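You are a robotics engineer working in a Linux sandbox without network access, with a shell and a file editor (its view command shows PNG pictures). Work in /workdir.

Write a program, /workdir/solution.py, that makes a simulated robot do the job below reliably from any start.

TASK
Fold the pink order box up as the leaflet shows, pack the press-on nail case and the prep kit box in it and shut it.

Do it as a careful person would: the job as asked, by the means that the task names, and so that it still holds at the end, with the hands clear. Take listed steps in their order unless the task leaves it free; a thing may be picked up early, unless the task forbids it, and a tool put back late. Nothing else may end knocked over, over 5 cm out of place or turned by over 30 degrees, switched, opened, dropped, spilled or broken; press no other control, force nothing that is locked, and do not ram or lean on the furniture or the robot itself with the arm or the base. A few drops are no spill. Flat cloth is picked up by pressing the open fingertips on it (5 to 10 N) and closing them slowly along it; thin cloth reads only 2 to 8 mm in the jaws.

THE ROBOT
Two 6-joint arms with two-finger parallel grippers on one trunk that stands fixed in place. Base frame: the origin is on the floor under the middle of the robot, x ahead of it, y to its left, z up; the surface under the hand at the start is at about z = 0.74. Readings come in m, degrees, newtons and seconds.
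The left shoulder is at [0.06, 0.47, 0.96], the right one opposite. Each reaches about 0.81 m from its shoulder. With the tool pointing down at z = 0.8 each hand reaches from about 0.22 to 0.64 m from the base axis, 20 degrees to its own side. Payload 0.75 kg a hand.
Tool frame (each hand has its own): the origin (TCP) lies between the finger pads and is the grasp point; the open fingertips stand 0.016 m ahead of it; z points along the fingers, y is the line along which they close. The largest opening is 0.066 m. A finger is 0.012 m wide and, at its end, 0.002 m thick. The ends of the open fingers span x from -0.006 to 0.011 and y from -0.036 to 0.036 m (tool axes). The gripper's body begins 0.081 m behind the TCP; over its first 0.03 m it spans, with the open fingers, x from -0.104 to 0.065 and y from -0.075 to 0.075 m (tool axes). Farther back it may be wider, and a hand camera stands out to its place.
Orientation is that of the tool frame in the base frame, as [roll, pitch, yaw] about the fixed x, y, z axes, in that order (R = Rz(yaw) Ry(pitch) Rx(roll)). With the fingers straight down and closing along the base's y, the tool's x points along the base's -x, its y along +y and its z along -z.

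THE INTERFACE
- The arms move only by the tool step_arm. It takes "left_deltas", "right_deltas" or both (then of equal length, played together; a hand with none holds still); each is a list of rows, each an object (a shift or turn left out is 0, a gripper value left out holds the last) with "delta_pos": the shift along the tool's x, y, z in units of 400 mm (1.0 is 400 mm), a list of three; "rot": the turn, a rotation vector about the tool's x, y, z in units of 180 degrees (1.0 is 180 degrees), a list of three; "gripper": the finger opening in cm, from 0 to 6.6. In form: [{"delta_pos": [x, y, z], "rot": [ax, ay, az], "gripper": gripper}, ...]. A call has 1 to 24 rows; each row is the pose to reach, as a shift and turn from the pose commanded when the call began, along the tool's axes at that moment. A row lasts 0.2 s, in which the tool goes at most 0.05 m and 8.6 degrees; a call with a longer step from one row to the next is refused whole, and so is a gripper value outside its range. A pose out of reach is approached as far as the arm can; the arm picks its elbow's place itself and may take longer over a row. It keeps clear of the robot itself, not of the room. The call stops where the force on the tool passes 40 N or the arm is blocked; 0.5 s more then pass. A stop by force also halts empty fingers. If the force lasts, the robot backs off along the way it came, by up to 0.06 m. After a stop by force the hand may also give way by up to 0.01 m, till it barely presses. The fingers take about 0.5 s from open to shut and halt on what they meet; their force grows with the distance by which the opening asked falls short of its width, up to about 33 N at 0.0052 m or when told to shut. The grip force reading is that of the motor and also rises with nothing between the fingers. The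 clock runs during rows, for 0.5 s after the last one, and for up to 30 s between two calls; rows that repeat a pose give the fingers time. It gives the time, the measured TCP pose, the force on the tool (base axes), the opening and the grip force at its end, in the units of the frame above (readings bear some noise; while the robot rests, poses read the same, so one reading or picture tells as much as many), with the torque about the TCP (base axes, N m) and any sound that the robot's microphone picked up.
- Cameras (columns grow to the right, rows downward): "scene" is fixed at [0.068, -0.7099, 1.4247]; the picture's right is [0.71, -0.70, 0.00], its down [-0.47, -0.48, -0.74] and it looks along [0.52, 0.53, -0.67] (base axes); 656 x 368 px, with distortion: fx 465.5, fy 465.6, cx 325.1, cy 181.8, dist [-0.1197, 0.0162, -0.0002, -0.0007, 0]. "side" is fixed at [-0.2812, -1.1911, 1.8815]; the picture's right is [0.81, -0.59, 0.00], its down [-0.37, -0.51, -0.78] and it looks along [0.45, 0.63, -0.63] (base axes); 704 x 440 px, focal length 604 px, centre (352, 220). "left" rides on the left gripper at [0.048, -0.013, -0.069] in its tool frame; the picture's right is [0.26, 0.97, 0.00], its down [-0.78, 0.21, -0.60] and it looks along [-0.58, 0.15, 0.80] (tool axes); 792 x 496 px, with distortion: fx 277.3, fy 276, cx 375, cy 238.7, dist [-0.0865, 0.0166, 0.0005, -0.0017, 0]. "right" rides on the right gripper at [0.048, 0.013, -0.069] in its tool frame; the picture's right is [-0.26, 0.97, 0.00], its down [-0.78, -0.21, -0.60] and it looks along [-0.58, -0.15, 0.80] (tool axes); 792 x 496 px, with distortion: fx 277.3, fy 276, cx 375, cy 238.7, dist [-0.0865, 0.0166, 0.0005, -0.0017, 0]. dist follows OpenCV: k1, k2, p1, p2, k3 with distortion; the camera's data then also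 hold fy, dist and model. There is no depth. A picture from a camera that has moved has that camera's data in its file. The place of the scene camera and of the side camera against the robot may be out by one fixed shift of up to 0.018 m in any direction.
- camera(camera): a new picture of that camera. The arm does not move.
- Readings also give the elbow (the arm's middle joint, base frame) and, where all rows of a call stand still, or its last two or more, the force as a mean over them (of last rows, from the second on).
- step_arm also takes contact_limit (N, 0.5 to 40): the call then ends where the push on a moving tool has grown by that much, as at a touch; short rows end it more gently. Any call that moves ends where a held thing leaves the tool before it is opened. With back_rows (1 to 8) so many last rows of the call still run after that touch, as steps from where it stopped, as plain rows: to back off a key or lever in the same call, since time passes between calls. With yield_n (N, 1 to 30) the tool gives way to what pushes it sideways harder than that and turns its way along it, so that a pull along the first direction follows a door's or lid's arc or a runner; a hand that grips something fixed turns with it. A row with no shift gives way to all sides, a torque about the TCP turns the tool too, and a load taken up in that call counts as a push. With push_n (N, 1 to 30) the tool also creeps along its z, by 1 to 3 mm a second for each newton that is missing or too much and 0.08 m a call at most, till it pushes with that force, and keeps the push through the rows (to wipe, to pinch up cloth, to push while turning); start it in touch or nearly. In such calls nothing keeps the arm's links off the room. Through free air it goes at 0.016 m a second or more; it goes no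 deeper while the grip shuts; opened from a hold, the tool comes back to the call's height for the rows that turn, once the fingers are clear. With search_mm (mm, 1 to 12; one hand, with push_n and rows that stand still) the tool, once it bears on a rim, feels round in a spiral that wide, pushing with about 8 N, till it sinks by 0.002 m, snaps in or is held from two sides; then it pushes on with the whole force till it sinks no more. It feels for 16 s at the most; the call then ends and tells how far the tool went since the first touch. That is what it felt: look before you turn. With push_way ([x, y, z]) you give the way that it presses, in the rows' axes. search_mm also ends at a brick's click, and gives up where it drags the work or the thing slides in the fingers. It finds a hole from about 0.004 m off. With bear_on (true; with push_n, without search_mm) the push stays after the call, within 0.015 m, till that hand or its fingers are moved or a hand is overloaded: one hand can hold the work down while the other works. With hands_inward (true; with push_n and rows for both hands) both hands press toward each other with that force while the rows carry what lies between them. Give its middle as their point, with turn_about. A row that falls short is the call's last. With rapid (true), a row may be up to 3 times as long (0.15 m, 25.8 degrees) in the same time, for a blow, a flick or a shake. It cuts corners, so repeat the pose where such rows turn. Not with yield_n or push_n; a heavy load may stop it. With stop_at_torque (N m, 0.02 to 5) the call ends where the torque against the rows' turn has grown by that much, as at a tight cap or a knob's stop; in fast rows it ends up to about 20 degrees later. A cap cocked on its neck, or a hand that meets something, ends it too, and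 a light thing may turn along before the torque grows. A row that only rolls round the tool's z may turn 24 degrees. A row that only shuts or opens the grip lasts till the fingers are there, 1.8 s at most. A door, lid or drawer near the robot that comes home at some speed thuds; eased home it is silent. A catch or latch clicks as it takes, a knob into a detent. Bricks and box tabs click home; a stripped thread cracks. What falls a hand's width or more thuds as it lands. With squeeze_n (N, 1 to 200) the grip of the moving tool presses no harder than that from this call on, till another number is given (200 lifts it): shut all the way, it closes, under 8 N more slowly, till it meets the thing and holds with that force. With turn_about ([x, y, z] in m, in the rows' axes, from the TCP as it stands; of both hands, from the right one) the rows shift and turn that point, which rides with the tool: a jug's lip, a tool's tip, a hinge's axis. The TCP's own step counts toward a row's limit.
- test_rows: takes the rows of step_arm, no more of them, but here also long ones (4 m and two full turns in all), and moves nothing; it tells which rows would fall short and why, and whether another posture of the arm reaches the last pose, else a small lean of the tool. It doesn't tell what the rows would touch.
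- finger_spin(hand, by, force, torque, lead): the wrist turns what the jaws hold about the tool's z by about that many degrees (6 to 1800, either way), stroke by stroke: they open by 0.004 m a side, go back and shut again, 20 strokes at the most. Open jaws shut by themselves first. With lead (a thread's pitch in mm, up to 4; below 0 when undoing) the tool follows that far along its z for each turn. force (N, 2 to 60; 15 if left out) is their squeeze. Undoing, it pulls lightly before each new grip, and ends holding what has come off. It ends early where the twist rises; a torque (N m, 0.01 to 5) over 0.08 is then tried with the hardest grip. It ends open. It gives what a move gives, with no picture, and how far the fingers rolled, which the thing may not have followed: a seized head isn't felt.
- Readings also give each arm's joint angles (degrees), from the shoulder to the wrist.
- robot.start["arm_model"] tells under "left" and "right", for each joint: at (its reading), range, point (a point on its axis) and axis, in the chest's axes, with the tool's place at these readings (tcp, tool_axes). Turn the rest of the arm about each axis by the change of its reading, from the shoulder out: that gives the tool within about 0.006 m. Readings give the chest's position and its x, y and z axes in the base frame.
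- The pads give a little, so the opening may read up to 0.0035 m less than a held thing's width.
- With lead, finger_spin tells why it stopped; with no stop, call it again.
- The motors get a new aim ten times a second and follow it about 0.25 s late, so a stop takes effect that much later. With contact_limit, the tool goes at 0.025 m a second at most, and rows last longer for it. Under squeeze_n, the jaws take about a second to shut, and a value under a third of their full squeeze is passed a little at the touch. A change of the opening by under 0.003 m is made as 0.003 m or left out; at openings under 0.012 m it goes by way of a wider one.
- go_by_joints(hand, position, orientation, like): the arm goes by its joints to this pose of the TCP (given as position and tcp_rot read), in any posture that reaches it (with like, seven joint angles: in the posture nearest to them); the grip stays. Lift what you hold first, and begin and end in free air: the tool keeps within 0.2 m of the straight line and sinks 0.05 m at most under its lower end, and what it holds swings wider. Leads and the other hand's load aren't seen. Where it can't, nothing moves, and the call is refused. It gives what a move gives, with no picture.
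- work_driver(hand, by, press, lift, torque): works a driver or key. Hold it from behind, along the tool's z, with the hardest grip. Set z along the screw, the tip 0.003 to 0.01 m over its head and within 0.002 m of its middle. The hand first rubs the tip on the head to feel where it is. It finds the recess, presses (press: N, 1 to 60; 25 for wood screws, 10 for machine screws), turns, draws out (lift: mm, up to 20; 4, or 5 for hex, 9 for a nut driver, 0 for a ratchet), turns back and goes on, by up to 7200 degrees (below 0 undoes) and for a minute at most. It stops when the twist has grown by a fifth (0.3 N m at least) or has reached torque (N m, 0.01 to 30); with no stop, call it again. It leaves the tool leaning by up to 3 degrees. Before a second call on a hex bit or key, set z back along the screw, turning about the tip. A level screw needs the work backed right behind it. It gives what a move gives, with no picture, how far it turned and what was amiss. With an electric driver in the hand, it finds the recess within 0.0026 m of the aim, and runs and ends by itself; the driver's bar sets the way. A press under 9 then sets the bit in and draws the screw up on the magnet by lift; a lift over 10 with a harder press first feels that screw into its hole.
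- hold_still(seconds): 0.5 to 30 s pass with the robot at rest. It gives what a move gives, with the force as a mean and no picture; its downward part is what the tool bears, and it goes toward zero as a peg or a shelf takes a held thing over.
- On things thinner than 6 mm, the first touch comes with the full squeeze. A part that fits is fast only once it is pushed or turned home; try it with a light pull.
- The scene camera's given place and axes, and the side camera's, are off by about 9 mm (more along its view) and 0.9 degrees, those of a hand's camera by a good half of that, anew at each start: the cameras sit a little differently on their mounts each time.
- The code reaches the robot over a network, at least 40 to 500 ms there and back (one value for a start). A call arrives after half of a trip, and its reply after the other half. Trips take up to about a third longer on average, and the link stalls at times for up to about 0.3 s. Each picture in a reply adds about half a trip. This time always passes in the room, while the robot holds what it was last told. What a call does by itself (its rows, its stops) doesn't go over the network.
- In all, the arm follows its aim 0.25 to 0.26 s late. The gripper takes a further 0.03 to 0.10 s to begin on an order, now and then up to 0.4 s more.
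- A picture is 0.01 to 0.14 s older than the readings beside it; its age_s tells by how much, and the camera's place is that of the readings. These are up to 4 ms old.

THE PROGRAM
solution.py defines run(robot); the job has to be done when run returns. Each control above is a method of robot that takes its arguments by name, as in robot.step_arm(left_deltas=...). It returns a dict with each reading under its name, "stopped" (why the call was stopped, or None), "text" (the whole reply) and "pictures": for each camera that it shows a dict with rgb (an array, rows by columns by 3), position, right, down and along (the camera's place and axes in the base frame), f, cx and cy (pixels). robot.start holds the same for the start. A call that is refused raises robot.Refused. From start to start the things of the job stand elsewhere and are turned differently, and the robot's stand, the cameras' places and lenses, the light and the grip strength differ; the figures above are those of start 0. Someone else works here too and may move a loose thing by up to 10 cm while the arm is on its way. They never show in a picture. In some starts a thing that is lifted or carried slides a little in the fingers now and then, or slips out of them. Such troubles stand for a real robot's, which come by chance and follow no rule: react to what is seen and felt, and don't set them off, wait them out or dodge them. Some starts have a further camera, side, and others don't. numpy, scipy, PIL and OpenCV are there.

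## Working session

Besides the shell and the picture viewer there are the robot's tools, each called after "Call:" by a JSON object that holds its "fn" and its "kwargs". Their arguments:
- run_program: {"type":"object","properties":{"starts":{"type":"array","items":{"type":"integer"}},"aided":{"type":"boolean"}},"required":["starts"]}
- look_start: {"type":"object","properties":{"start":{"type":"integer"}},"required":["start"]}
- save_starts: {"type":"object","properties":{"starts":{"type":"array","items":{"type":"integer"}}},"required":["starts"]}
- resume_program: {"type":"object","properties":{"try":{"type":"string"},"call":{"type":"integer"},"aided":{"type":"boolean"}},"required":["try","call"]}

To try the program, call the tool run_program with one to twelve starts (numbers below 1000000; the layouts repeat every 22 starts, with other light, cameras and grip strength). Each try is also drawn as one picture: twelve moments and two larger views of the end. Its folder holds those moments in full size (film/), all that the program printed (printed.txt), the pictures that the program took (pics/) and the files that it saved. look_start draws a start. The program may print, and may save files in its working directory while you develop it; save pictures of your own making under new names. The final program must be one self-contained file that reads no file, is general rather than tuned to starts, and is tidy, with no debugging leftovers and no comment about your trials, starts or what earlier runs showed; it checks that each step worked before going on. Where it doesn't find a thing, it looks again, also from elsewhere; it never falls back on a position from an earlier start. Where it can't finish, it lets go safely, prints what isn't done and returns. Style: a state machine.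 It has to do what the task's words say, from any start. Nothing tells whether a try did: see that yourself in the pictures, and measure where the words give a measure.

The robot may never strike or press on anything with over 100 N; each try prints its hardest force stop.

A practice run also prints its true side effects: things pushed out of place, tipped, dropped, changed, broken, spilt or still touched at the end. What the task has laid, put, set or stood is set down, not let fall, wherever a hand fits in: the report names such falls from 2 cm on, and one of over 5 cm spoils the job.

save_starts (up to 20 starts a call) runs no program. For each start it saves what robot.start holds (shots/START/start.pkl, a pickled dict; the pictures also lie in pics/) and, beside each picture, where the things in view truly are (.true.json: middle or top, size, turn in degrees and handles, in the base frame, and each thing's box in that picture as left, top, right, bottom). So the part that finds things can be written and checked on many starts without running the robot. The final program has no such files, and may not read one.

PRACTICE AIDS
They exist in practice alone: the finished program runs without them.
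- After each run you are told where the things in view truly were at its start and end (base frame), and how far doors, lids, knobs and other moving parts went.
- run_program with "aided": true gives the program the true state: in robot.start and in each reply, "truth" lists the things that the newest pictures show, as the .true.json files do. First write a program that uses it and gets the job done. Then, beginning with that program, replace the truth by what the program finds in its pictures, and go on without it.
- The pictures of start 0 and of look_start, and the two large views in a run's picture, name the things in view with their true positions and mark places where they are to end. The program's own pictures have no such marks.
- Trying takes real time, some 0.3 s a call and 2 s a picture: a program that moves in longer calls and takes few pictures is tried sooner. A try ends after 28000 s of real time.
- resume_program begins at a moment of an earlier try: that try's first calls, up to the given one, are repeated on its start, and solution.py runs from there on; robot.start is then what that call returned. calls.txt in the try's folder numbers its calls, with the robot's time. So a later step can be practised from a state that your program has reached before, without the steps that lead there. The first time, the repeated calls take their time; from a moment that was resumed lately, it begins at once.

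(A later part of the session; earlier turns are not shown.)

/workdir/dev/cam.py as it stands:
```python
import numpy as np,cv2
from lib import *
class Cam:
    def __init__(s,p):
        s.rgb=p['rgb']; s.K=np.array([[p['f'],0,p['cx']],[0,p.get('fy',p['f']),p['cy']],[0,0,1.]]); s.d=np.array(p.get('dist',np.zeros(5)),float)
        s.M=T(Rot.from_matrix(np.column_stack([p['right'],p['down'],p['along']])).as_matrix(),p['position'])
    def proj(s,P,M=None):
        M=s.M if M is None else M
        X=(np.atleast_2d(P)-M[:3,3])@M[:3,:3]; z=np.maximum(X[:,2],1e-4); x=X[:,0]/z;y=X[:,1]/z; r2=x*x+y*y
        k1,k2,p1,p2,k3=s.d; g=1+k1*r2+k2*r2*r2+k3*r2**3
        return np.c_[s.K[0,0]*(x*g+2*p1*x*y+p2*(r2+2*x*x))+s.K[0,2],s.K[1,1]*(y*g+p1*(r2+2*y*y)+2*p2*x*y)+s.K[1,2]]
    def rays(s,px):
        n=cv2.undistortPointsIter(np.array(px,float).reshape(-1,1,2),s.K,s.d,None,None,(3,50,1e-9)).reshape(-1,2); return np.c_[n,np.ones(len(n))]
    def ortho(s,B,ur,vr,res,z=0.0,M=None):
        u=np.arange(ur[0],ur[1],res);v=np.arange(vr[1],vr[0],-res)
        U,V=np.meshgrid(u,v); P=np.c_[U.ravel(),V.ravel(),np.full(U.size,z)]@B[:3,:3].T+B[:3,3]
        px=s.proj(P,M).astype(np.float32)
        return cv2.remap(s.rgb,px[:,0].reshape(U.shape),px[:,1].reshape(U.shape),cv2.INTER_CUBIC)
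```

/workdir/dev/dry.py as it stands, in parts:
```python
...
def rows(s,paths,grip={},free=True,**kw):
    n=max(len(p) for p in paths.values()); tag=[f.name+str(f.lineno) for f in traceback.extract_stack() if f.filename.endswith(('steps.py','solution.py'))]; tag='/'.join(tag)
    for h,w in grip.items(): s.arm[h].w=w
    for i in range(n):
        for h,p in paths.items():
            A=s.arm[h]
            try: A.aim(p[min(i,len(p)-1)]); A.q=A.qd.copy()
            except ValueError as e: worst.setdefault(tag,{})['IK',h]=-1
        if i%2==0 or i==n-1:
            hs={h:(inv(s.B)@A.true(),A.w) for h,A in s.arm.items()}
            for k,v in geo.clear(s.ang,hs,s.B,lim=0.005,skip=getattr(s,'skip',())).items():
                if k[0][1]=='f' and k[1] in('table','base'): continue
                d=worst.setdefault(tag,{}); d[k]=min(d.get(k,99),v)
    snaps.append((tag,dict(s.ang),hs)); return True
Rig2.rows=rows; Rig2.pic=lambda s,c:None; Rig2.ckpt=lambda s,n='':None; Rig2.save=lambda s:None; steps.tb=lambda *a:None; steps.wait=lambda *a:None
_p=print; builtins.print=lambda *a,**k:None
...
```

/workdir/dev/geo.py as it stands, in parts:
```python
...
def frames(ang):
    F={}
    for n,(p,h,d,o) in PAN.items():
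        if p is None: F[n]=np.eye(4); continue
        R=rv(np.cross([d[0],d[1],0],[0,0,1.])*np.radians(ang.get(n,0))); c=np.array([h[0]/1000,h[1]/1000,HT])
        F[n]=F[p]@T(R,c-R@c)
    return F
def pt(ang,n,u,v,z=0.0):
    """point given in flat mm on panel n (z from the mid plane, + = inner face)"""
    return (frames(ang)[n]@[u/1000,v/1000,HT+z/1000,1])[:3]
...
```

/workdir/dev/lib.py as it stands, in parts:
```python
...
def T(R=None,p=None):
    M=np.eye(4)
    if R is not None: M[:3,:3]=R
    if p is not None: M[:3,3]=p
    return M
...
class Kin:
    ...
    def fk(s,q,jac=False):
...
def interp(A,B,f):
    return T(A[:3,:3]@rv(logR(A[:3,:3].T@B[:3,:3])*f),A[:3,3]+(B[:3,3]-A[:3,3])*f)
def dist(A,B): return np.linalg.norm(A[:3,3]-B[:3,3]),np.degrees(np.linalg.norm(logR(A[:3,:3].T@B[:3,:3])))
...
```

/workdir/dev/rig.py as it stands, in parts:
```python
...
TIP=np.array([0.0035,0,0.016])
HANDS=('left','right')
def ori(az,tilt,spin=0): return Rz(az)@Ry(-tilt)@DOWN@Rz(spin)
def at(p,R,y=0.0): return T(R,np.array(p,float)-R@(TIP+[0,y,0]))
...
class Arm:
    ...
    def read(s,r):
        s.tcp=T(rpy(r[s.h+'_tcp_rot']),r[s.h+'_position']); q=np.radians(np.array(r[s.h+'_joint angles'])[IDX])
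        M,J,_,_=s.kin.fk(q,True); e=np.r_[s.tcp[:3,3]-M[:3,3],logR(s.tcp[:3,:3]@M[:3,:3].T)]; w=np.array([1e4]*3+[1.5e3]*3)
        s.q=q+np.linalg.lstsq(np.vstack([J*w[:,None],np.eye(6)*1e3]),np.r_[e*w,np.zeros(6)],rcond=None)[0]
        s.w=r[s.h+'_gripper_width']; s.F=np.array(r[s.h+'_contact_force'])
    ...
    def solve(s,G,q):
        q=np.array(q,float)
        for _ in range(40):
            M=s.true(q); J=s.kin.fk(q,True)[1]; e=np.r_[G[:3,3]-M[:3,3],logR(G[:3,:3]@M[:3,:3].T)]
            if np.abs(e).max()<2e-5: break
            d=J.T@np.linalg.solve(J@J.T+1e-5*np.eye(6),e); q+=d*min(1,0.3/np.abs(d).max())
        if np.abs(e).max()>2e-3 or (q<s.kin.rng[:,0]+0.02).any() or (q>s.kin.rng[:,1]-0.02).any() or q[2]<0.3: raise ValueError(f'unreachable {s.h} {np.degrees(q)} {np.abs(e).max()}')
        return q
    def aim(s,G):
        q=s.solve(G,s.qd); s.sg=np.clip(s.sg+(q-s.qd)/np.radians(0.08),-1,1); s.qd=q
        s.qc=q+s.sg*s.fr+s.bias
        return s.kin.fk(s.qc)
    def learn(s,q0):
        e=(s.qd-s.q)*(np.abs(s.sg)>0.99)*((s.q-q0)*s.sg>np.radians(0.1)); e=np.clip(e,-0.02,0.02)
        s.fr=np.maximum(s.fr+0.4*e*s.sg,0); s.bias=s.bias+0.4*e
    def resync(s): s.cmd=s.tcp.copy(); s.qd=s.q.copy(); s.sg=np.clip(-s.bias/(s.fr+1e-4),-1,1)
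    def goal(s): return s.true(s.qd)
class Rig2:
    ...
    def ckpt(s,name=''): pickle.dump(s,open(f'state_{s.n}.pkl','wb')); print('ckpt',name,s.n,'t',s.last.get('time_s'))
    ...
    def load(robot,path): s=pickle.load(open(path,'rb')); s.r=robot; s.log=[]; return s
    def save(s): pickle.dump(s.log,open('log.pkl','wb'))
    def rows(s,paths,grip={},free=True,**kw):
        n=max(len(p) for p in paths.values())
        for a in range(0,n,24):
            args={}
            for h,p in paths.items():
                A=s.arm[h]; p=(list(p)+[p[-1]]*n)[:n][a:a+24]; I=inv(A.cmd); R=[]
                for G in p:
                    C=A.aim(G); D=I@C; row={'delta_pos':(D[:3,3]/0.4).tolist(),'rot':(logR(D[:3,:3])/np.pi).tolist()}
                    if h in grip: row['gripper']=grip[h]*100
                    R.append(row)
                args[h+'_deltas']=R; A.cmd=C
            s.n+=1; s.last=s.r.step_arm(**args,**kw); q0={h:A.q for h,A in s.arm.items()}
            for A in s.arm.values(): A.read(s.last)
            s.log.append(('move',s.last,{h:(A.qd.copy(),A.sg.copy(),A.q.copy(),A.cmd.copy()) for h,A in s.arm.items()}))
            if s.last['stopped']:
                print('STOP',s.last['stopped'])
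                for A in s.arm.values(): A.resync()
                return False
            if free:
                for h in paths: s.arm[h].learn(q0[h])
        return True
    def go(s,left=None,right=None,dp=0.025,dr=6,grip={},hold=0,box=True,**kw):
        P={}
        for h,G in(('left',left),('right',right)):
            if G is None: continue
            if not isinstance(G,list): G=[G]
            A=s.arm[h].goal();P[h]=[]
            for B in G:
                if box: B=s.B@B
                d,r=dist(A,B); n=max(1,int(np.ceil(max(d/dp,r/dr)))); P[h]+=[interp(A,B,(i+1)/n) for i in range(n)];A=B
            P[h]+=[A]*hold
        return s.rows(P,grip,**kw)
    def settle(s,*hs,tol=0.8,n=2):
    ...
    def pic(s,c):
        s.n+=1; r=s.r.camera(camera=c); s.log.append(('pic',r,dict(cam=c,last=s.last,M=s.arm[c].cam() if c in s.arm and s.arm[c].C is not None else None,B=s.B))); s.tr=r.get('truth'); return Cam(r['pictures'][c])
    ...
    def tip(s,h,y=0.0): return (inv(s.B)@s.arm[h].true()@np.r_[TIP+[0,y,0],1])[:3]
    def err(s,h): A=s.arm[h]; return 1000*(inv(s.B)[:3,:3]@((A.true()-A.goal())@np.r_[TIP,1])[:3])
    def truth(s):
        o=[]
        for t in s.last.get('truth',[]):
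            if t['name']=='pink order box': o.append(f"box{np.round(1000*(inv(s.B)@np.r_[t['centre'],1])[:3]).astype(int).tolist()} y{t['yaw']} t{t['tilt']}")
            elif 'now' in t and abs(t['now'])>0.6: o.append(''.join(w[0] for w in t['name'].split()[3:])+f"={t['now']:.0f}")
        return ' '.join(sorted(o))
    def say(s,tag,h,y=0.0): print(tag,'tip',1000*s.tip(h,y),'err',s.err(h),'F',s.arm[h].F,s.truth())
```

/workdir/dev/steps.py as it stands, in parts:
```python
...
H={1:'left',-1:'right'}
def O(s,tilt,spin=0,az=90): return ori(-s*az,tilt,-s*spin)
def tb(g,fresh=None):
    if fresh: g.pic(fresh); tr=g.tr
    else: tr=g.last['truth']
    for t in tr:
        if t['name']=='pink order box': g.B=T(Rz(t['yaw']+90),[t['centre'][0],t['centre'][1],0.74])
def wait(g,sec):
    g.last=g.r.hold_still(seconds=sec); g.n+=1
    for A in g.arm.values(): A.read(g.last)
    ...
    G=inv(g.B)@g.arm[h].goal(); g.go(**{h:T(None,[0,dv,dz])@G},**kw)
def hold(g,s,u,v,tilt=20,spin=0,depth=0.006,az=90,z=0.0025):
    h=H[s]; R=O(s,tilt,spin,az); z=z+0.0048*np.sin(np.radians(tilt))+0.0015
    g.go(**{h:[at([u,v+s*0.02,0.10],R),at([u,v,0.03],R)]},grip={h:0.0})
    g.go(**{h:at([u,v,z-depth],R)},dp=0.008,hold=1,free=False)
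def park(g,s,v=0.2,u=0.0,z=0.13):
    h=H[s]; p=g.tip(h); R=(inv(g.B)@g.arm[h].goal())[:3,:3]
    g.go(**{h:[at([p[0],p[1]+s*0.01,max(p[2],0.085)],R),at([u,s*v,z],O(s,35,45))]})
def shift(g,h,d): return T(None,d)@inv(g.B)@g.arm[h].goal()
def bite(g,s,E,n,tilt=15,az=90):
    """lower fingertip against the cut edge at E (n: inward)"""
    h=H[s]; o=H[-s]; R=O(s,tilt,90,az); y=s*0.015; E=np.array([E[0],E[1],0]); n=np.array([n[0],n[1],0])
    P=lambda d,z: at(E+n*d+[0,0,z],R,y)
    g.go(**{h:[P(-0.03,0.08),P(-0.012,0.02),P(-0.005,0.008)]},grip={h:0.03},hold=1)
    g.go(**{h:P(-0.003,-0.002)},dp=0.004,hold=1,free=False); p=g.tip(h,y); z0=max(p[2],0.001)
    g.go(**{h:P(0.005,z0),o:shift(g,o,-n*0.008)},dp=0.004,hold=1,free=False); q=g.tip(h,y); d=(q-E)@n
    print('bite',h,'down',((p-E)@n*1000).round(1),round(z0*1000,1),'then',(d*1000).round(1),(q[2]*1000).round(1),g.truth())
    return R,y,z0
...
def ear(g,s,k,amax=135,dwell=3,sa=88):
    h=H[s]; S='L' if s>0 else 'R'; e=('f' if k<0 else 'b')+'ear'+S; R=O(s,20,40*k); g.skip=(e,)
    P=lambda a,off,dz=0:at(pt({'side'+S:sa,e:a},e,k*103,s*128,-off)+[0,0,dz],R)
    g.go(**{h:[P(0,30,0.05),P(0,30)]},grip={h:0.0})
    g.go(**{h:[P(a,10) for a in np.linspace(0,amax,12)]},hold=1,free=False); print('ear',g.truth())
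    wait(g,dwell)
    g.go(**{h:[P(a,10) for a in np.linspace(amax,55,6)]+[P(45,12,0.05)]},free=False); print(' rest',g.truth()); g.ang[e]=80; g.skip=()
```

```bash
cd /workdir; python3 - <<'E'
s=open('dev/rig.py').read()
s=s.replace('''    def aim(s,G):
        q=s.solve(G,s.qd); s.sg=np.clip(s.sg+(q-s.qd)/np.radians(0.08),-1,1); s.qd=q
        s.qc=q+s.sg*s.fr+s.bias
''','''    force=np.zeros(3); dq=np.zeros(6)
    def aim(s,G,F=np.zeros(3)):
        q=s.solve(G,s.qd); M,J,_,_=s.kin.fk(q,True); dq=J.T@np.r_[F,np.cross(M[:3,:3]@TIP,F)]/KP
        s.sg=np.clip(s.sg+(q+dq-s.qd-s.dq)/np.radians(0.08),-1,1); s.qd=q; s.dq=dq; s.force=F
        s.qc=q+dq+s.sg*s.fr+s.bias
''')
s=s.replace("HANDS=('left','right')","HANDS=('left','right')\nKP=np.array([200,265,240,50,140,10.]); FR=np.radians([.18,1.08,.53,.15,.3,.15]); BI=np.radians([0,-.52,.08,0,0,0]); LEARN=np.radians([.08,.35,.2,0,.1,0])")
s=s.replace("s.fr=np.maximum(s.fr+0.4*e*s.sg,0); s.bias=s.bias+0.4*e","s.fr=np.clip(s.fr+0.25*e*s.sg,FR-LEARN,FR+LEARN); s.bias=np.clip(s.bias+0.25*e,BI-LEARN,BI+LEARN)")
s=s.replace("def resync(s): s.cmd","def resync(s): s.force=np.zeros(3); s.dq=np.zeros(6); s.cmd")
s=s.replace("                    C=A.aim(G); D=I@C","                    C=A.aim(*G) if isinstance(G,tuple) else A.aim(G); D=I@C")
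s=s.replace('''            A=s.arm[h].goal();P[h]=[]
            for B in G:
                if box: B=s.B@B
                d,r=dist(A,B); n=max(1,int(np.ceil(max(d/dp,r/dr)))); P[h]+=[interp(A,B,(i+1)/n) for i in range(n)];A=B
            P[h]+=[A]*hold
''','''            A=s.arm[h].goal();Fa=s.arm[h].force;P[h]=[]
            for B in G:
                B,F=B if isinstance(B,tuple) else (B,np.zeros(3)); F=np.array(F,float)
                if box: B=s.B@B; F=s.B[:3,:3]@F
                d,r=dist(A,B); n=max(1,int(np.ceil(max(d/dp,r/dr,np.linalg.norm(F-Fa)/4)))); P[h]+=[(interp(A,B,(i+1)/n),Fa+(F-Fa)*(i+1)/n) for i in range(n)];A=B;Fa=F
            P[h]+=[(A,Fa)]*hold
''')
open('dev/rig.py','w').write(s)
s=open('dev/dry.py').read()
s=s.replace("A.aim(p[min(i,len(p)-1)])","A.aim(*p[min(i,len(p)-1)])").replace("steps.tb=lambda *a:None","steps.tb=lambda *a:None; steps.angle=lambda *a:0")
open('dev/dry.py','w').write(s)
s=open('dev/steps.py').read()
a=s.index('def hold'); b=s.index('def park')
s=s[:a]+'''def angle(g,n): return [t['now'] for t in g.last['truth'] if t['name'].endswith(n)][0]
def hold(g,s,u,v,tilt=20,spin=0,F=11,az=90,z=0.0025):
    h=H[s]; R=O(s,tilt,spin,az); z=z+0.0048*np.sin(np.radians(tilt))+0.001
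    g.go(**{h:[at([u,v+s*0.02,0.10],R),at([u,v,0.02],R)]},grip={h:0.0})
    g.go(**{h:[at([u,v,z],R),(at([u,v,z],R),[0,0,-F])]},dp=0.008,hold=1,free=False); g.say('hold',h)
'''+s[b:]
a=s.index('def bite'); b=s.index('def ear')
s=s[:a]+'''def bite(g,s,E,n,tilt=20,az=90,F=8):
    """lower fingertip against the cut edge at E (n: inward)"""
    h=H[s]; R=O(s,tilt,90,az); y=s*0.015; E=np.array([E[0],E[1],0]); n=np.array([n[0],n[1],0])
    P=lambda d,z: at(E+n*d+[0,0,z],R,y)
    g.go(**{h:[P(-0.03,0.08),P(-0.015,0.02),P(-0.007,0.008)]},grip={h:0.03},hold=1)
    g.go(**{h:(P(-0.005,0.001),[0,0,-4])},dp=0.004,hold=1,free=False); p=g.tip(h,y); z0=max(p[2],0.001)
    g.go(**{h:(P(0.001,z0),n*F)},dp=0.004,hold=1,free=False); q=g.tip(h,y); d=(q-E)@n
    print('bite',h,'down',((p-E)@n*1000).round(1),round(z0*1000,1),'then',(d*1000).round(1),(q[2]*1000).round(1),g.truth())
    return R,y,z0
def side(g,s,amax=138,dwell=20):
    h=H[s]; S='side'+('L' if s>0 else 'R'); g.skip=(S,'fear'+S[-1],'bear'+S[-1]); tb(g); R,y,z0=bite(g,s,(0,s*0.144),(0,-s))
    def arc(a,r,t,F=0): a=np.radians(a); d=np.array([0,s*np.cos(a),np.sin(a)]); return (at([0,s*0.0865,z0]+r*d,O(s,t,90),y),-F*d)
    g.go(**{h:[arc(a,0.0565,20,8) for a in range(5,41,5)]},hold=1,free=False); g.say('lift',h,y)
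    g.go(**{h:[arc(*k) for k in((46,.0565,23,5),(52,.053,26,2),(57,.049,29),(62,.046,32))]},hold=1,free=False); g.say('under',h,y)
    g.go(**{h:[arc(a,0.045,t) for a,t in zip(np.linspace(70,amax,8),np.linspace(35,45,8))]},hold=1,free=False); g.say('over',h,y)
    wait(g,dwell)
    g.go(**{h:[arc(a,0.045,45) for a in np.linspace(amax,55,6)]+[arc(45,0.09,45)]},hold=1,free=False); print('rest',g.truth()); g.ang[S]=88; g.skip=()
'''+s[b:]
s=s.replace("R=O(s,20,40*k)","R=O(s,22,25*k)")
open('dev/steps.py','w').write(s)
E
cat > solution.py <<'E'
import sys; sys.path.insert(0,'/workdir/dev')
from steps import *
def run(robot):
    g=Rig2.load(robot,'/workdir/runs/006_start16/state_21.pkl'); g.ang={}
    try:
        hold(g,1,0,0.035,30); side(g,-1); park(g,1); tb(g)
        hold(g,-1,0,-0.028,20,130); side(g,1); tb(g); g.pic('side'); g.ckpt('sides')
        ear(g,1,-1); ear(g,1,1); park(g,1); g.pic('side')
    finally: g.save()
E
python3 dev/dry.py; sed -i 's/20,130/20,-130/' solution.py; echo; python3 dev/dry.py; sed -i 's/20,-130/20,165/' solution.py; echo; python3 dev/dry.py
```

```text
run7/hold19 rf-:sideR=-1
run7/side34/bite28 rf-:sideR=-1
run7/side34/bite29 rf-:sideR=-1
run7/side34/bite30 rf-:sideR=-1
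run7/side36 rf-:sideR=-1
run7/side37 rf-:sideR=-1
run7/side38 rf-:sideR=-1
run7/side40 rf-:sideR=-1
run8/ear44 rf-:sideR=-1
run8/ear45 rf-:sideR=-1
run8/ear47 rf-:sideR=-1
run8/park22 rf-:sideR=-1

run7/hold19 rf+:sideR=-1
run7/side34/bite28 rf+:sideR=-1
run7/side34/bite29 rf+:sideR=-1
run7/side34/bite30 rf+:sideR=-1
run7/side36 rf+:sideR=-1
run7/side37 rf+:sideR=-1
run7/side38 rf+:sideR=-1
run7/side40 rf+:sideR=-1
run8/ear44 rf+:sideR=-1
run8/ear45 rf+:sideR=-1
run8/ear47 rf+:sideR=-1
run8/park22 rf+:sideR=-1

run7/hold19 rf-:sideR=1
run7/side34/bite28 rf-:sideR=1
run7/side34/bite29 rf-:sideR=1
run7/side34/bite30 rf-:sideR=1
run7/side36 rf-:sideR=1
run7/side37 rf-:sideR=1
run7/side38 rf-:sideR=1
run7/side40 rf-:sideR=1
run8/ear44 rf-:sideR=1
run8/ear45 rf-:sideR=1
run8/ear47 rf-:sideR=1
run8/park22 rf-:sideR=1
```

```bash
cd /workdir; sed -i 's/-0.028,20,165/-0.016,20,150/' solution.py; python3 dev/dry.py
```

```text
(no output)
```

Call:
{"fn": "resume_program", "kwargs": {"try": "runs/006_start16", "call": 21, "aided": true}}

```text
start 16: the program ran to its end; ended at 162 s after 32 calls; force stops 0; side effects: order box is still touched; picture: runs/017_start16/film.png
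truly, at the start (base frame, m): pink order box middle [0.321, -0.055, 0.741], turned -88.0 degrees; press-on nail case middle [0.287, 0.24, 0.754], turned -87.0 degrees; pink order box inside top [0.323, -0.055, 0.743], turned -88.0 degrees; prep kit box middle [0.361, 0.24, 0.754], turned -95.0 degrees; pink order box back wall middle [0.416, -0.052, 0.741], turned to -0.0 degrees (shut 90.0, open 0.0); pink order box right side middle [0.325, -0.17, 0.741], turned to -0.0 degrees (shut 90.0, open 0.0); pink order box right back ear middle [0.417, -0.167, 0.741], turned to 0.0 degrees (shut 90.0, open 0.0); pink order box front wall middle [0.226, -0.058, 0.741], turned to -0.0 degrees (shut 90.0, open 0.0); pink order box right front ear middle [0.232, -0.173, 0.741], turned to -0.0 degrees (shut 90.0, open 0.0); pink order box left side middle [0.317, 0.06, 0.741], turned to -0.0 degrees (shut 90.0, open 0.0); pink order box wall top middle [0.194, -0.059, 0.741], turned to -0.0 degrees (shut 90.0, open 0.0); pink order box left back ear middle [0.41, 0.063, 0.741], turned to 0.0 degrees (shut 90.0, open 0.0); pink order box lid middle [0.506, -0.049, 0.741], turned to -0.0 degrees (shut 90.0, open 0.0); pink order box inner wall middle [0.162, -0.06, 0.741], turned to -0.0 degrees (shut 90.0, open 0.0); pink order box left front ear middle [0.225, 0.057, 0.741], turned to -0.0 degrees (shut 90.0, open 0.0); pink order box right lid wing middle [0.512, -0.152, 0.741], turned to 0.0 degrees (shut 90.0, open 0.0)
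truly, at the end (base frame, m): pink order box middle [0.319, -0.05, 0.741], turned -88.0 degrees; press-on nail case middle [0.287, 0.24, 0.754], turned -87.0 degrees; pink order box inside top [0.321, -0.05, 0.743], turned -88.0 degrees; prep kit box middle [0.361, 0.24, 0.754], turned -95.0 degrees; pink order box right side middle [0.323, -0.165, 0.746], turned to 8.4 degrees (shut 90.0, open 0.0); pink order box back wall middle [0.415, -0.047, 0.741], turned to 0.0 degrees (shut 90.0, open 0.0); pink order box front wall middle [0.224, -0.053, 0.742], turned to 0.0 degrees (shut 90.0, open 0.0); pink order box wall top middle [0.192, -0.054, 0.742], turned to -0.0 degrees (shut 90.0, open 0.0); pink order box right back ear middle [0.415, -0.162, 0.746], turned to 0.0 degrees (shut 90.0, open 0.0); pink order box right front ear middle [0.23, -0.168, 0.746], turned to 0.0 degrees (shut 90.0, open 0.0); pink order box left side middle [0.316, 0.065, 0.742], turned to 0.0 degrees (shut 90.0, open 0.0); pink order box inner wall middle [0.161, -0.055, 0.742], turned to -0.0 degrees (shut 90.0, open 0.0); pink order box left back ear middle [0.409, 0.067, 0.742], turned to 0.0 degrees (shut 90.0, open 0.0); pink order box left front ear middle [0.223, 0.062, 0.742], turned to 0.0 degrees (shut 90.0, open 0.0); pink order box lid middle [0.505, -0.045, 0.741], turned to -0.0 degrees (shut 90.0, open 0.0); order board middle [0.325, 0.24, 0.743], turned -90.0 degrees
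truly, parts that move: pink order box back wall turns from 90 (shut) to 0 (open) degrees: -0 at the start, -0 to -0 on the way, 0 at the end; pink order box right side turns from 90 (shut) to 0 (open) degrees: -0 at the start, -0 to 8.4 on the way, 8.4 at the end; pink order box right back ear turns from 90 (shut) to 0 (open) degrees: 0 at the start, 0 to 0 on the way, 0 at the end; pink order box front wall turns from 90 (shut) to 0 (open) degrees: -0 at the start, -0 to -0 on the way, 0 at the end; pink order box right front ear turns from 90 (shut) to 0 (open) degrees: -0 at the start, -0 to -0 on the way, 0 at the end; pink order box left side turns from 90 (shut) to 0 (open) degrees: -0 at the start, -0 to -0 on the way, 0 at the end; pink order box wall top turns from 90 (shut) to 0 (open) degrees: -0 at the start, -0 to -0 on the way, -0 at the end; pink order box left back ear turns from 90 (shut) to 0 (open) degrees: 0 at the start, 0 to 0 on the way, 0 at the end
hold tip [-0.9 34.8  6.8] err [-0.9 -0.2  0.9] F [ 1.6 -5.3 12.6] box[0, 0, 1] y-88.0 t0
bite right down -4.0 2.2 then 2.3 4.9 box[1, 1, 1] y-88.0 t0
lift tip [  -2.  -125.2   40.3] err [-2.   4.5  1.9] F [-0.2 -1.4 -5.9] box[1, 1, 1] y-88.0 t0 rs=8
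under tip [  -0.3 -107.8   44.2] err [-0.2  0.3  1.4] F [1.6 1.6 1.8] box[1, 1, 1] y-88.0 t0 rs=8
over tip [ -0.5 -51.5  33.6] err [-0.5  1.5  1.3] F [-4.8 -4.4  4. ] box[1, 1, 1] y-88.0 t0 rs=8
rest box[1, 1, 1] y-88.0 t0 rs=8
hold tip [ -0.4 -14.8   6.4] err [-0.4  1.2  1.3] F [ 2.5  5.6 13.5] box[0, 0, 1] y-88.0 t0 rs=8
bite left down -7.1 2.3 then 11.4 11.7 box[0, 0, 1] y-88.0 t0 rs=8
lift tip [ -3.  126.3  35.9] err [-2.9 -3.5 -2.7] F [-1.6  2.3 -5.6] box[0, 0, 1] y-88.0 t0 rs=8
under tip [  0.  110.3  41.2] err [-0.   2.1 -1.8] F [ 1.5 -2.4  3.3] box[0, 0, 1] y-88.0 t0 rs=8
over tip [ 0.9 53.2 31.7] err [ 0.9  0.1 -0.7] F [-5.1  6.3  3.4] box[0, 0, 1] y-88.0 t0 rs=8
rest box[0, 0, 1] y-88.0 t0 rs=8
ckpt sides 43 t 130.1
ear box[0, 0, 1] y-88.0 t0 rs=8
 rest box[-1, 0, 1] y-88.0 t0 rs=8
ear box[-1, 0, 1] y-88.0 t0 rs=8
 rest box[-1, 0, 1] y-88.0 t0 rs=8
```

```bash
cd /workdir; python3 - <<'E'
s=open('dev/steps.py').read()
s=s.replace("g.go(**{h:(P(0.001,z0),n*F)}","g.go(**{h:P(0.011,z0+0.0005)}").replace("g.go(**{h:(P(-0.005,0.001),[0,0,-4])}","g.go(**{h:P(-0.004,-0.002)}")
s=s.replace("[arc(a,0.0565,20,8) for a in range(5,41,5)]","[arc(a,0.0465,20) for a in range(5,41,5)]")
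s=s.replace("((46,.0565,23,5),(52,.053,26,2),(57,.049,29),(62,.046,32))","((46,.0465,23),(52,.046,26),(57,.046,29),(62,.045,32))")
s=s.replace("    g.go(**{h:[arc(a,0.045,t) for","    if angle(g,h+' side')<30 and g.r: raise SystemExit\n    g.go(**{h:[arc(a,0.045,t) for")
open('dev/steps.py','w').write(s)
E
```

```text
(no output)
```

Call:
{"fn": "resume_program", "kwargs": {"try": "runs/006_start16", "call": 21, "aided": true}}

```text
start 16: the program ran to its end; ended at 106 s after 18 calls; force stops 0; side effects: order box is still touched; picture: runs/018_start16/film.png
truly, at the start (base frame, m): pink order box middle [0.321, -0.055, 0.741], turned -88.0 degrees; press-on nail case middle [0.287, 0.24, 0.754], turned -87.0 degrees; pink order box inside top [0.323, -0.055, 0.743], turned -88.0 degrees; prep kit box middle [0.361, 0.24, 0.754], turned -95.0 degrees; pink order box back wall middle [0.416, -0.052, 0.741], turned to -0.0 degrees (shut 90.0, open 0.0); pink order box right side middle [0.325, -0.17, 0.741], turned to -0.0 degrees (shut 90.0, open 0.0); pink order box right back ear middle [0.417, -0.167, 0.741], turned to 0.0 degrees (shut 90.0, open 0.0); pink order box front wall middle [0.226, -0.058, 0.741], turned to -0.0 degrees (shut 90.0, open 0.0); pink order box right front ear middle [0.232, -0.173, 0.741], turned to -0.0 degrees (shut 90.0, open 0.0); pink order box left side middle [0.317, 0.06, 0.741], turned to -0.0 degrees (shut 90.0, open 0.0); pink order box wall top middle [0.194, -0.059, 0.741], turned to -0.0 degrees (shut 90.0, open 0.0); pink order box left back ear middle [0.41, 0.063, 0.741], turned to 0.0 degrees (shut 90.0, open 0.0); pink order box lid middle [0.506, -0.049, 0.741], turned to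 -0.0 degrees (shut 90.0, open 0.0); pink order box inner wall middle [0.162, -0.06, 0.741], turned to -0.0 degrees (shut 90.0, open 0.0); pink order box left front ear middle [0.225, 0.057, 0.741], turned to -0.0 degrees (shut 90.0, open 0.0); pink order box right lid wing middle [0.512, -0.152, 0.741], turned to 0.0 degrees (shut 90.0, open 0.0)
truly, at the end (base frame, m): pink order box middle [0.32, -0.053, 0.741], turned -88.0 degrees; press-on nail case middle [0.287, 0.24, 0.754], turned -87.0 degrees; pink order box inside top [0.322, -0.053, 0.743], turned -88.0 degrees; prep kit box middle [0.361, 0.24, 0.754], turned -95.0 degrees; pink order box left side middle [0.316, 0.062, 0.742], turned to 1.7 degrees (shut 90.0, open 0.0); pink order box right side middle [0.323, -0.151, 0.768], turned to 65.4 degrees (shut 90.0, open 0.0); pink order box back wall middle [0.415, -0.049, 0.742], turned to 0.0 degrees (shut 90.0, open 0.0); pink order box front wall middle [0.225, -0.056, 0.742], turned to 0.1 degrees (shut 90.0, open 0.0); pink order box left back ear middle [0.408, 0.066, 0.742], turned to 0.0 degrees (shut 90.0, open 0.0); pink order box left front ear middle [0.223, 0.059, 0.742], turned to 0.0 degrees (shut 90.0, open 0.0); pink order box right back ear middle [0.416, -0.148, 0.767], turned to -0.9 degrees (shut 90.0, open 0.0); pink order box right front ear middle [0.231, -0.155, 0.767], turned to -0.9 degrees (shut 90.0, open 0.0); pink order box wall top middle [0.193, -0.057, 0.742], turned to -0.0 degrees (shut 90.0, open 0.0); pink order box inner wall middle [0.161, -0.058, 0.742], turned to -0.0 degrees (shut 90.0, open 0.0); pink order box lid middle [0.505, -0.046, 0.742], turned to -0.0 degrees (shut 90.0, open 0.0); order board middle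 [0.325, 0.24, 0.743], turned -90.0 degrees
truly, parts that move: pink order box back wall turns from 90 (shut) to 0 (open) degrees: -0 at the start, -0 to -0 on the way, 0 at the end; pink order box right side turns from 90 (shut) to 0 (open) degrees: -0 at the start, -0 to 137 on the way, 65.4 at the end; pink order box right back ear turns from 90 (shut) to 0 (open) degrees: 0 at the start, -4.7 to 0 on the way, -0.9 at the end; pink order box front wall turns from 90 (shut) to 0 (open) degrees: -0 at the start, -0 to 0.1 on the way, 0.1 at the end; pink order box right front ear turns from 90 (shut) to 0 (open) degrees: -0 at the start, -4.7 to -0 on the way, -0.9 at the end; pink order box left side turns from 90 (shut) to 0 (open) degrees: -0 at the start, -0 to 17.4 on the way, 1.7 at the end; pink order box wall top turns from 90 (shut) to 0 (open) degrees: -0 at the start, -0 to -0 on the way, -0 at the end; pink order box left back ear turns from 90 (shut) to 0 (open) degrees: 0 at the start, 0 to 0 on the way, 0 at the end
hold tip [-0.6 35.8  6.7] err [-0.6  0.8  0.8] F [ 1.4 -4.5 15.4] box[0, 0, 1] y-88.0 t0
bite right down -2.0 2.2 then 2.1 2.2 box[0, 1, 1] y-88.0 t0
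lift tip [   2.5 -132.9   32.1] err [  2.7 -10.7  -0.1] F [ -1.4 -16.6   0.2] box[1, 2, 1] y-88.0 t0 rs=32
under tip [   3.1 -105.8   55.8] err [ 3.1  1.7 14.1] F [ -7.9 -12.1  26.8] box[1, 2, 1] y-87.0 t0 rs=70
over tip [  2.2 -45.8  42.8] err [ 2.1  7.  10.7] F [-3.9 -1.6 10.6] box[1, 2, 1] y-87.0 t0 rbe=-3 rfe=-3 rs=136
rest box[1, 2, 1] y-87.0 t0 rbe=-1 rfe=-1 rs=65
hold tip [ -0.5 -15.1   6.3] err [-0.5  0.9  1.2] F [ 2.6  7.1 14.5] box[-1, -1, 1] y-88.0 t0 rbe=-1 rfe=-1 rs=65
bite left down -5.0 2.1 then 2.6 2.5 box[1, -1, 1] y-88.0 t0 rbe=-1 rfe=-1 rs=65
lift tip [  2.9 137.9  19.4] err [  3.   15.5 -13.4] F [-2.8 16.4 -4.7] box[1, -2, 1] y-88.0 t0 ls=17 rbe=-1 rfe=-1 rs=65
under tip [ -0.2 109.4  39.3] err [-0.2  1.7 -2.6] F [ 5.2 -6.3 -3.8] box[1, -3, 1] y-88.0 t0 ls=2 rbe=-1 rfe=-1 rs=65
```

```bash
cd /workdir; python3 - <<'E'
s=open('dev/steps.py').read()
s=s.replace("g.go(**{h:P(0.011,z0+0.0005)}","g.go(**{h:P(0.009,z0)}").replace("g.go(**{h:P(-0.004,-0.002)}","g.go(**{h:P(-0.005,-0.002)}")
a=s.index("    g.go(**{h:[arc(a,0.0465,20)"); b=s.index("    if angle(g,h")
s=s[:a]+'''    g.go(**{h:[arc(a,0.0565,20,6.5) for a in np.arange(3,34,5)]},hold=1,free=False); g.say('lift',h,y)
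    g.go(**{h:[arc(33,0.058,20),arc(30,0.07,22),arc(12,0.07,28),arc(2.5,0.064,32)]},hold=1,free=False); print('drop',g.truth())
    g.go(**{h:[arc(*k) for k in((3,.056,32),(5,.05,32),(14,.047,32),(25,.046,32),(37,.045,32),(50,.045,32),(62,.045,34))]},hold=1,free=False); g.say('under',h,y)
'''+s[b:]
open('dev/steps.py','w').write(s)
E
```

```text
(no output)
```

Call:
{"fn": "resume_program", "kwargs": {"try": "runs/006_start16", "call": 21, "aided": true}}

```text
start 16: the program ran to its end; ended at 61 s after 8 calls; force stops 0; side effects: order box is still touched; picture: runs/019_start16/film.png
truly, at the start (base frame, m): pink order box middle [0.321, -0.055, 0.741], turned -88.0 degrees; press-on nail case middle [0.287, 0.24, 0.754], turned -87.0 degrees; pink order box inside top [0.323, -0.055, 0.743], turned -88.0 degrees; prep kit box middle [0.361, 0.24, 0.754], turned -95.0 degrees; pink order box back wall middle [0.416, -0.052, 0.741], turned to -0.0 degrees (shut 90.0, open 0.0); pink order box right side middle [0.325, -0.17, 0.741], turned to -0.0 degrees (shut 90.0, open 0.0); pink order box right back ear middle [0.417, -0.167, 0.741], turned to 0.0 degrees (shut 90.0, open 0.0); pink order box front wall middle [0.226, -0.058, 0.741], turned to -0.0 degrees (shut 90.0, open 0.0); pink order box right front ear middle [0.232, -0.173, 0.741], turned to -0.0 degrees (shut 90.0, open 0.0); pink order box left side middle [0.317, 0.06, 0.741], turned to -0.0 degrees (shut 90.0, open 0.0); pink order box wall top middle [0.194, -0.059, 0.741], turned to -0.0 degrees (shut 90.0, open 0.0); pink order box left back ear middle [0.41, 0.063, 0.741], turned to 0.0 degrees (shut 90.0, open 0.0); pink order box lid middle [0.506,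 -0.049, 0.741], turned to -0.0 degrees (shut 90.0, open 0.0); pink order box inner wall middle [0.162, -0.06, 0.741], turned to -0.0 degrees (shut 90.0, open 0.0); pink order box left front ear middle [0.225, 0.057, 0.741], turned to -0.0 degrees (shut 90.0, open 0.0); pink order box right lid wing middle [0.512, -0.152, 0.741], turned to 0.0 degrees (shut 90.0, open 0.0)
truly, at the end (base frame, m): pink order box middle [0.321, -0.054, 0.741], turned -88.0 degrees; press-on nail case middle [0.287, 0.24, 0.754], turned -87.0 degrees; pink order box inside top [0.323, -0.054, 0.743], turned -88.0 degrees; prep kit box middle [0.361, 0.24, 0.754], turned -95.0 degrees; pink order box right side middle [0.326, -0.169, 0.742], turned to 0.0 degrees (shut 90.0, open 0.0); pink order box left side middle [0.317, 0.061, 0.742], turned to 0.0 degrees (shut 90.0, open 0.0); pink order box front wall middle [0.226, -0.058, 0.742], turned to 0.0 degrees (shut 90.0, open 0.0); pink order box back wall middle [0.417, -0.051, 0.741], turned to 0.0 degrees (shut 90.0, open 0.0); pink order box right back ear middle [0.418, -0.166, 0.742], turned to 0.0 degrees (shut 90.0, open 0.0); pink order box right front ear middle [0.233, -0.172, 0.742], turned to 0.0 degrees (shut 90.0, open 0.0); pink order box left front ear middle [0.225, 0.057, 0.742], turned to 0.0 degrees (shut 90.0, open 0.0); pink order box left back ear middle [0.41, 0.064, 0.742], turned to 0.0 degrees (shut 90.0, open 0.0); pink order box wall top middle [0.194, -0.059, 0.742], turned to -0.0 degrees (shut 90.0, open 0.0); pink order box inner wall middle [0.163, -0.06, 0.742], turned to -0.0 degrees (shut 90.0, open 0.0); pink order box lid middle [0.507, -0.048, 0.741], turned to -0.0 degrees (shut 90.0, open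 0.0); pink order box right lid wing middle [0.513, -0.151, 0.742], turned to 0.0 degrees (shut 90.0, open 0.0)
truly, parts that move: pink order box back wall turns from 90 (shut) to 0 (open) degrees: -0 at the start, -0 to -0 on the way, 0 at the end; pink order box right side turns from 90 (shut) to 0 (open) degrees: -0 at the start, -0 to -0 on the way, 0 at the end; pink order box right back ear turns from 90 (shut) to 0 (open) degrees: 0 at the start, 0 to 0 on the way, 0 at the end; pink order box front wall turns from 90 (shut) to 0 (open) degrees: -0 at the start, -0 to -0 on the way, 0 at the end; pink order box right front ear turns from 90 (shut) to 0 (open) degrees: -0 at the start, -0 to -0 on the way, 0 at the end; pink order box left side turns from 90 (shut) to 0 (open) degrees: -0 at the start, -0 to -0 on the way, 0 at the end; pink order box wall top turns from 90 (shut) to 0 (open) degrees: -0 at the start, -0 to -0 on the way, -0 at the end; pink order box left back ear turns from 90 (shut) to 0 (open) degrees: 0 at the start, 0 to 0 on the way, 0 at the end
hold tip [-0.9 34.8  6.8] err [-0.9 -0.2  0.9] F [ 1.6 -5.3 12.6] box[0, 0, 1] y-88.0 t0
bite right down -2.6 2.2 then 1.4 2.3 box[0, 1, 1] y-88.0 t0
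lift tip [  -1.3 -129.2   35.3] err [-1.2  4.6  2.5] F [-0.2 -1.4 -5.9] box[0, 1, 1] y-88.0 t0
drop box[0, 1, 1] y-88.0 t0
under tip [   0.9 -105.3   45.4] err [0.8 2.3 3.5] F [-0.8 -0.8 -4.6] box[0, 1, 1] y-88.0 t0
```

```bash
cd /workdir; cat >> dev/steps.py <<'E'
NAME={'sideL':'left side','sideR':'right side','front':'front wall','back':'back wall','wingL':'left lid wing','wingR':'right lid wing','flap':'lid flap'}
def lift(g,s,pan,E,n,F=11,amax=30,tilt=20,az=90,steps=(0,10,20,30)):
    h=H[s]; R=O(s,tilt,90,az); y=s*0.015; e=np.array([E[0],E[1],0])/1000; n=np.array([n[0],n[1],0.]); tb(g)
    P=lambda d,z: at(e+n*d+[0,0,z],R,y)
    g.go(**{h:[P(-0.03,0.05),P(-0.015,0.02),P(-0.008,0.008)]},grip={h:0.03},hold=1)
    g.go(**{h:P(-0.006,-0.002)},dp=0.004,hold=1,free=False); p=g.tip(h,y); z0=max(p[2],0.001)
    g.go(**{h:P(0.010,z0)},dp=0.004,hold=1,free=False); q=g.tip(h,y); o=[f'{(p-e)@n*1000:.1f} z{z0*1000:.1f} {(q-e)@n*1000:.1f} z{q[2]*1000:.1f}|']
    def arc(a,F,d=0.001):
        M=frames({pan:a})[pan]; m=M[:3,:3]@n; return (at(pt({pan:a},pan,*E)+m*d+[0,0,z0-0.00125],R,y),m*F)
    a0=0
    for a in steps:
        g.go(**{h:[arc(b,F) for b in np.linspace(a0,a,4)[1:]]},dp=0.003,hold=1,free=False); a0=a; r=g.err(h); o.append(f'{angle(g,NAME[pan]):.0f}({r@n:.1f},{r[2]:.1f})')
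    g.go(**{h:[arc(a,0,-0.002),arc(a,0,-0.015)]},hold=1,free=False)
    print(pan,h[0],F,*o,'rest',angle(g,NAME[pan]),g.truth().split(' t')[0])
    g.go(**{h:P(-0.03,0.07)})
E
cat > solution.py <<'E'
import sys; sys.path.insert(0,'/workdir/dev')
from steps import *
def run(robot):
    g=Rig2.load(robot,'/workdir/runs/006_start16/state_21.pkl'); g.ang={}
    try:
        g.pic('side')
        hold(g,1,0.185,0.04,40,F=13,az=70); lift(g,-1,'wingR',(203,-131),(0,1),tilt=25); park(g,1)
        hold(g,-1,0.185,-0.03,35,F=13,az=70); park(g,1,u=0.15); lift(g,1,'wingL',(203,131),(0,-1),tilt=25); park(g,-1)
        park(g,1)
        hold(g,1,0,0.035,30,F=13); lift(g,-1,'sideR',(0,-144),(0,1)); park(g,1); park(g,-1)
        hold(g,-1,0,-0.035,30,F=13); lift(g,1,'sideL',(0,144),(0,-1)); park(g,-1); park(g,1)
    finally: g.save()
E
python3 dev/dry.py
```

```text
run7/hold19 lf+:lid=1 lf-:lid=1
run7/lift54 lf+:lid=1 lf-:lid=1
run7/lift55 lf+:lid=1 lf-:lid=1
run7/lift56 lf+:lid=1 lf-:lid=1 rf-:wingR=-1
run7/lift61 lf+:lid=1 lf-:lid=1 rf-:wingR=-1
run7/lift62 lf+:lid=1 lf-:lid=1
run7/lift64 lf+:lid=1 lf-:lid=1
run8/hold19 rf+:lid=1 rf-:lid=1
run8/park22 rf+:lid=1 rf-:lid=1
run8/lift54 rf+:lid=1 rf-:lid=1
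run8/lift55 rf+:lid=1 rf-:lid=1
run8/lift56 lf+:wingL=-1 rf+:lid=1 rf-:lid=1
run8/lift61 lf+:wingL=-1 rf+:lid=1 rf-:lid=1
run8/lift62 rf+:lid=1 rf-:lid=1
run8/lift64 rf+:lid=1 rf-:lid=1
run10/lift56 rf-:sideR=-1
run10/lift61 rf-:sideR=-1
run11/lift56 lf+:sideL=-1
run11/lift61 lf+:sideL=-1
```

Call:
{"fn": "resume_program", "kwargs": {"try": "runs/006_start16", "call": 21, "aided": true}}

```text
start 16: the program crashed; ended at 65 s after 13 calls; force stops 0; side effects: order box lid is still touched; picture: runs/020_start16/film.png
truly, at the start (base frame, m): pink order box middle [0.321, -0.055, 0.741], turned -88.0 degrees; press-on nail case middle [0.287, 0.24, 0.754], turned -87.0 degrees; pink order box inside top [0.323, -0.055, 0.743], turned -88.0 degrees; prep kit box middle [0.361, 0.24, 0.754], turned -95.0 degrees; pink order box back wall middle [0.416, -0.052, 0.741], turned to -0.0 degrees (shut 90.0, open 0.0); pink order box right side middle [0.325, -0.17, 0.741], turned to -0.0 degrees (shut 90.0, open 0.0); pink order box right back ear middle [0.417, -0.167, 0.741], turned to 0.0 degrees (shut 90.0, open 0.0); pink order box front wall middle [0.226, -0.058, 0.741], turned to -0.0 degrees (shut 90.0, open 0.0); pink order box right front ear middle [0.232, -0.173, 0.741], turned to -0.0 degrees (shut 90.0, open 0.0); pink order box left side middle [0.317, 0.06, 0.741], turned to -0.0 degrees (shut 90.0, open 0.0); pink order box wall top middle [0.194, -0.059, 0.741], turned to -0.0 degrees (shut 90.0, open 0.0); pink order box left back ear middle [0.41, 0.063, 0.741], turned to 0.0 degrees (shut 90.0, open 0.0); pink order box lid middle [0.506, -0.049, 0.741], turned to -0.0 degrees (shut 90.0, open 0.0); pink order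 box inner wall middle [0.162, -0.06, 0.741], turned to -0.0 degrees (shut 90.0, open 0.0); pink order box left front ear middle [0.225, 0.057, 0.741], turned to -0.0 degrees (shut 90.0, open 0.0); pink order box right lid wing middle [0.512, -0.152, 0.741], turned to 0.0 degrees (shut 90.0, open 0.0)
truly, at the end (base frame, m): pink order box middle [0.321, -0.055, 0.742], turned -88.0 degrees; press-on nail case middle [0.287, 0.24, 0.754], turned -87.0 degrees; pink order box inside top [0.323, -0.055, 0.743], turned -88.0 degrees; prep kit box middle [0.361, 0.24, 0.754], turned -95.0 degrees; pink order box lid middle [0.506, -0.047, 0.741], turned to 0.1 degrees (shut 90.0, open 0.0); pink order box left lid wing middle [0.505, 0.056, 0.742], turned to 0.1 degrees (shut 90.0, open 0.0); pink order box back wall middle [0.417, -0.051, 0.742], turned to -0.1 degrees (shut 90.0, open 0.0); pink order box right lid wing middle [0.514, -0.15, 0.742], turned to 0.0 degrees (shut 90.0, open 0.0); pink order box lid flap middle [0.592, -0.044, 0.741], turned to 0.0 degrees (shut 90.0, open 0.0); pink order box left back ear middle [0.409, 0.064, 0.742], turned to -0.0 degrees (shut 90.0, open 0.0); pink order box right back ear middle [0.419, -0.166, 0.742], turned to -0.0 degrees (shut 90.0, open 0.0); pink order box left side middle [0.317, 0.06, 0.742], turned to 0.0 degrees (shut 90.0, open 0.0); pink order box right side middle [0.326, -0.17, 0.742], turned to -0.0 degrees (shut 90.0, open 0.0); order box leaflet middle [0.771, -0.121, 0.873], turned -93.0 degrees; pink order box front wall middle [0.226, -0.059, 0.742], turned to -0.0 degrees (shut 90.0, open 0.0); pink order box left front ear middle [0.224, 0.056, 0.742], turned to 0.0 degrees (shut 90.0, open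 0.0)
truly, parts that move: pink order box back wall turns from 90 (shut) to 0 (open) degrees: -0 at the start, -0.1 to -0 on the way, -0.1 at the end; pink order box right side turns from 90 (shut) to 0 (open) degrees: -0 at the start, -0 to -0 on the way, -0 at the end; pink order box right back ear turns from 90 (shut) to 0 (open) degrees: 0 at the start, 0 to 0 on the way, -0 at the end; pink order box front wall turns from 90 (shut) to 0 (open) degrees: -0 at the start, -0 to -0 on the way, -0 at the end; pink order box right front ear turns from 90 (shut) to 0 (open) degrees: -0 at the start, -0 to -0 on the way, -0 at the end; pink order box left side turns from 90 (shut) to 0 (open) degrees: -0 at the start, -0 to -0 on the way, 0 at the end; pink order box wall top turns from 90 (shut) to 0 (open) degrees: -0 at the start, -0 to -0 on the way, -0 at the end; pink order box left back ear turns from 90 (shut) to 0 (open) degrees: 0 at the start, 0 to 0 on the way, -0 at the end
hold tip [182.9  38.9   6.3] err [-2.1 -1.1 -0.3] F [ 2.  -3.8 16.8] box[0, 1, 2] y-88.0 t0
wingR r 11 -2.2 z1.3 0.8 z1.3| -0(0.4,0.3) 3(-0.4,-5.1) 4(-2.0,-11.2) 9(-4.7,-14.3) rest 0.0 box[0, -1, 2] y-88.0
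Traceback (most recent call last):
  File "solution.py", line 7, in run
    hold(g,1,0.185,0.04,40,F=13,az=70); lift(g,-1,'wingR',(203,-131),(0,1),tilt=25); park(g,1)
                                                                                     ~~~~^^^^^
  File "/workdir/dev/steps.py", line 22, in park
    g.go(**{h:[at([p[0],p[1]+s*0.01,max(p[2],0.085)],R),at([u,s*v,z],O(s,35,45))]})
    ~~~~^^^^^^^^^^^^^^^^^^^^^^^^^^^^^^^^^^^^^^^^^^^^^^^^^^^^^^^^^^^^^^^^^^^^^^^^^^^
  File "/workdir/dev/rig.py", line 92, in go
    return s.rows(P,grip,**kw)
           ~~~~~~^^^^^^^^^^^^^
  File "/workdir/dev/rig.py", line 71, in rows
    s.n+=1; s.last=s.r.step_arm(**args,**kw); q0={h:A.q for h,A in s.arm.items()}
                   ~~~~~~~~~~~~^^^^^^^^^^^^^
Refused: row 1 steps farther than a row can; nothing moved
```

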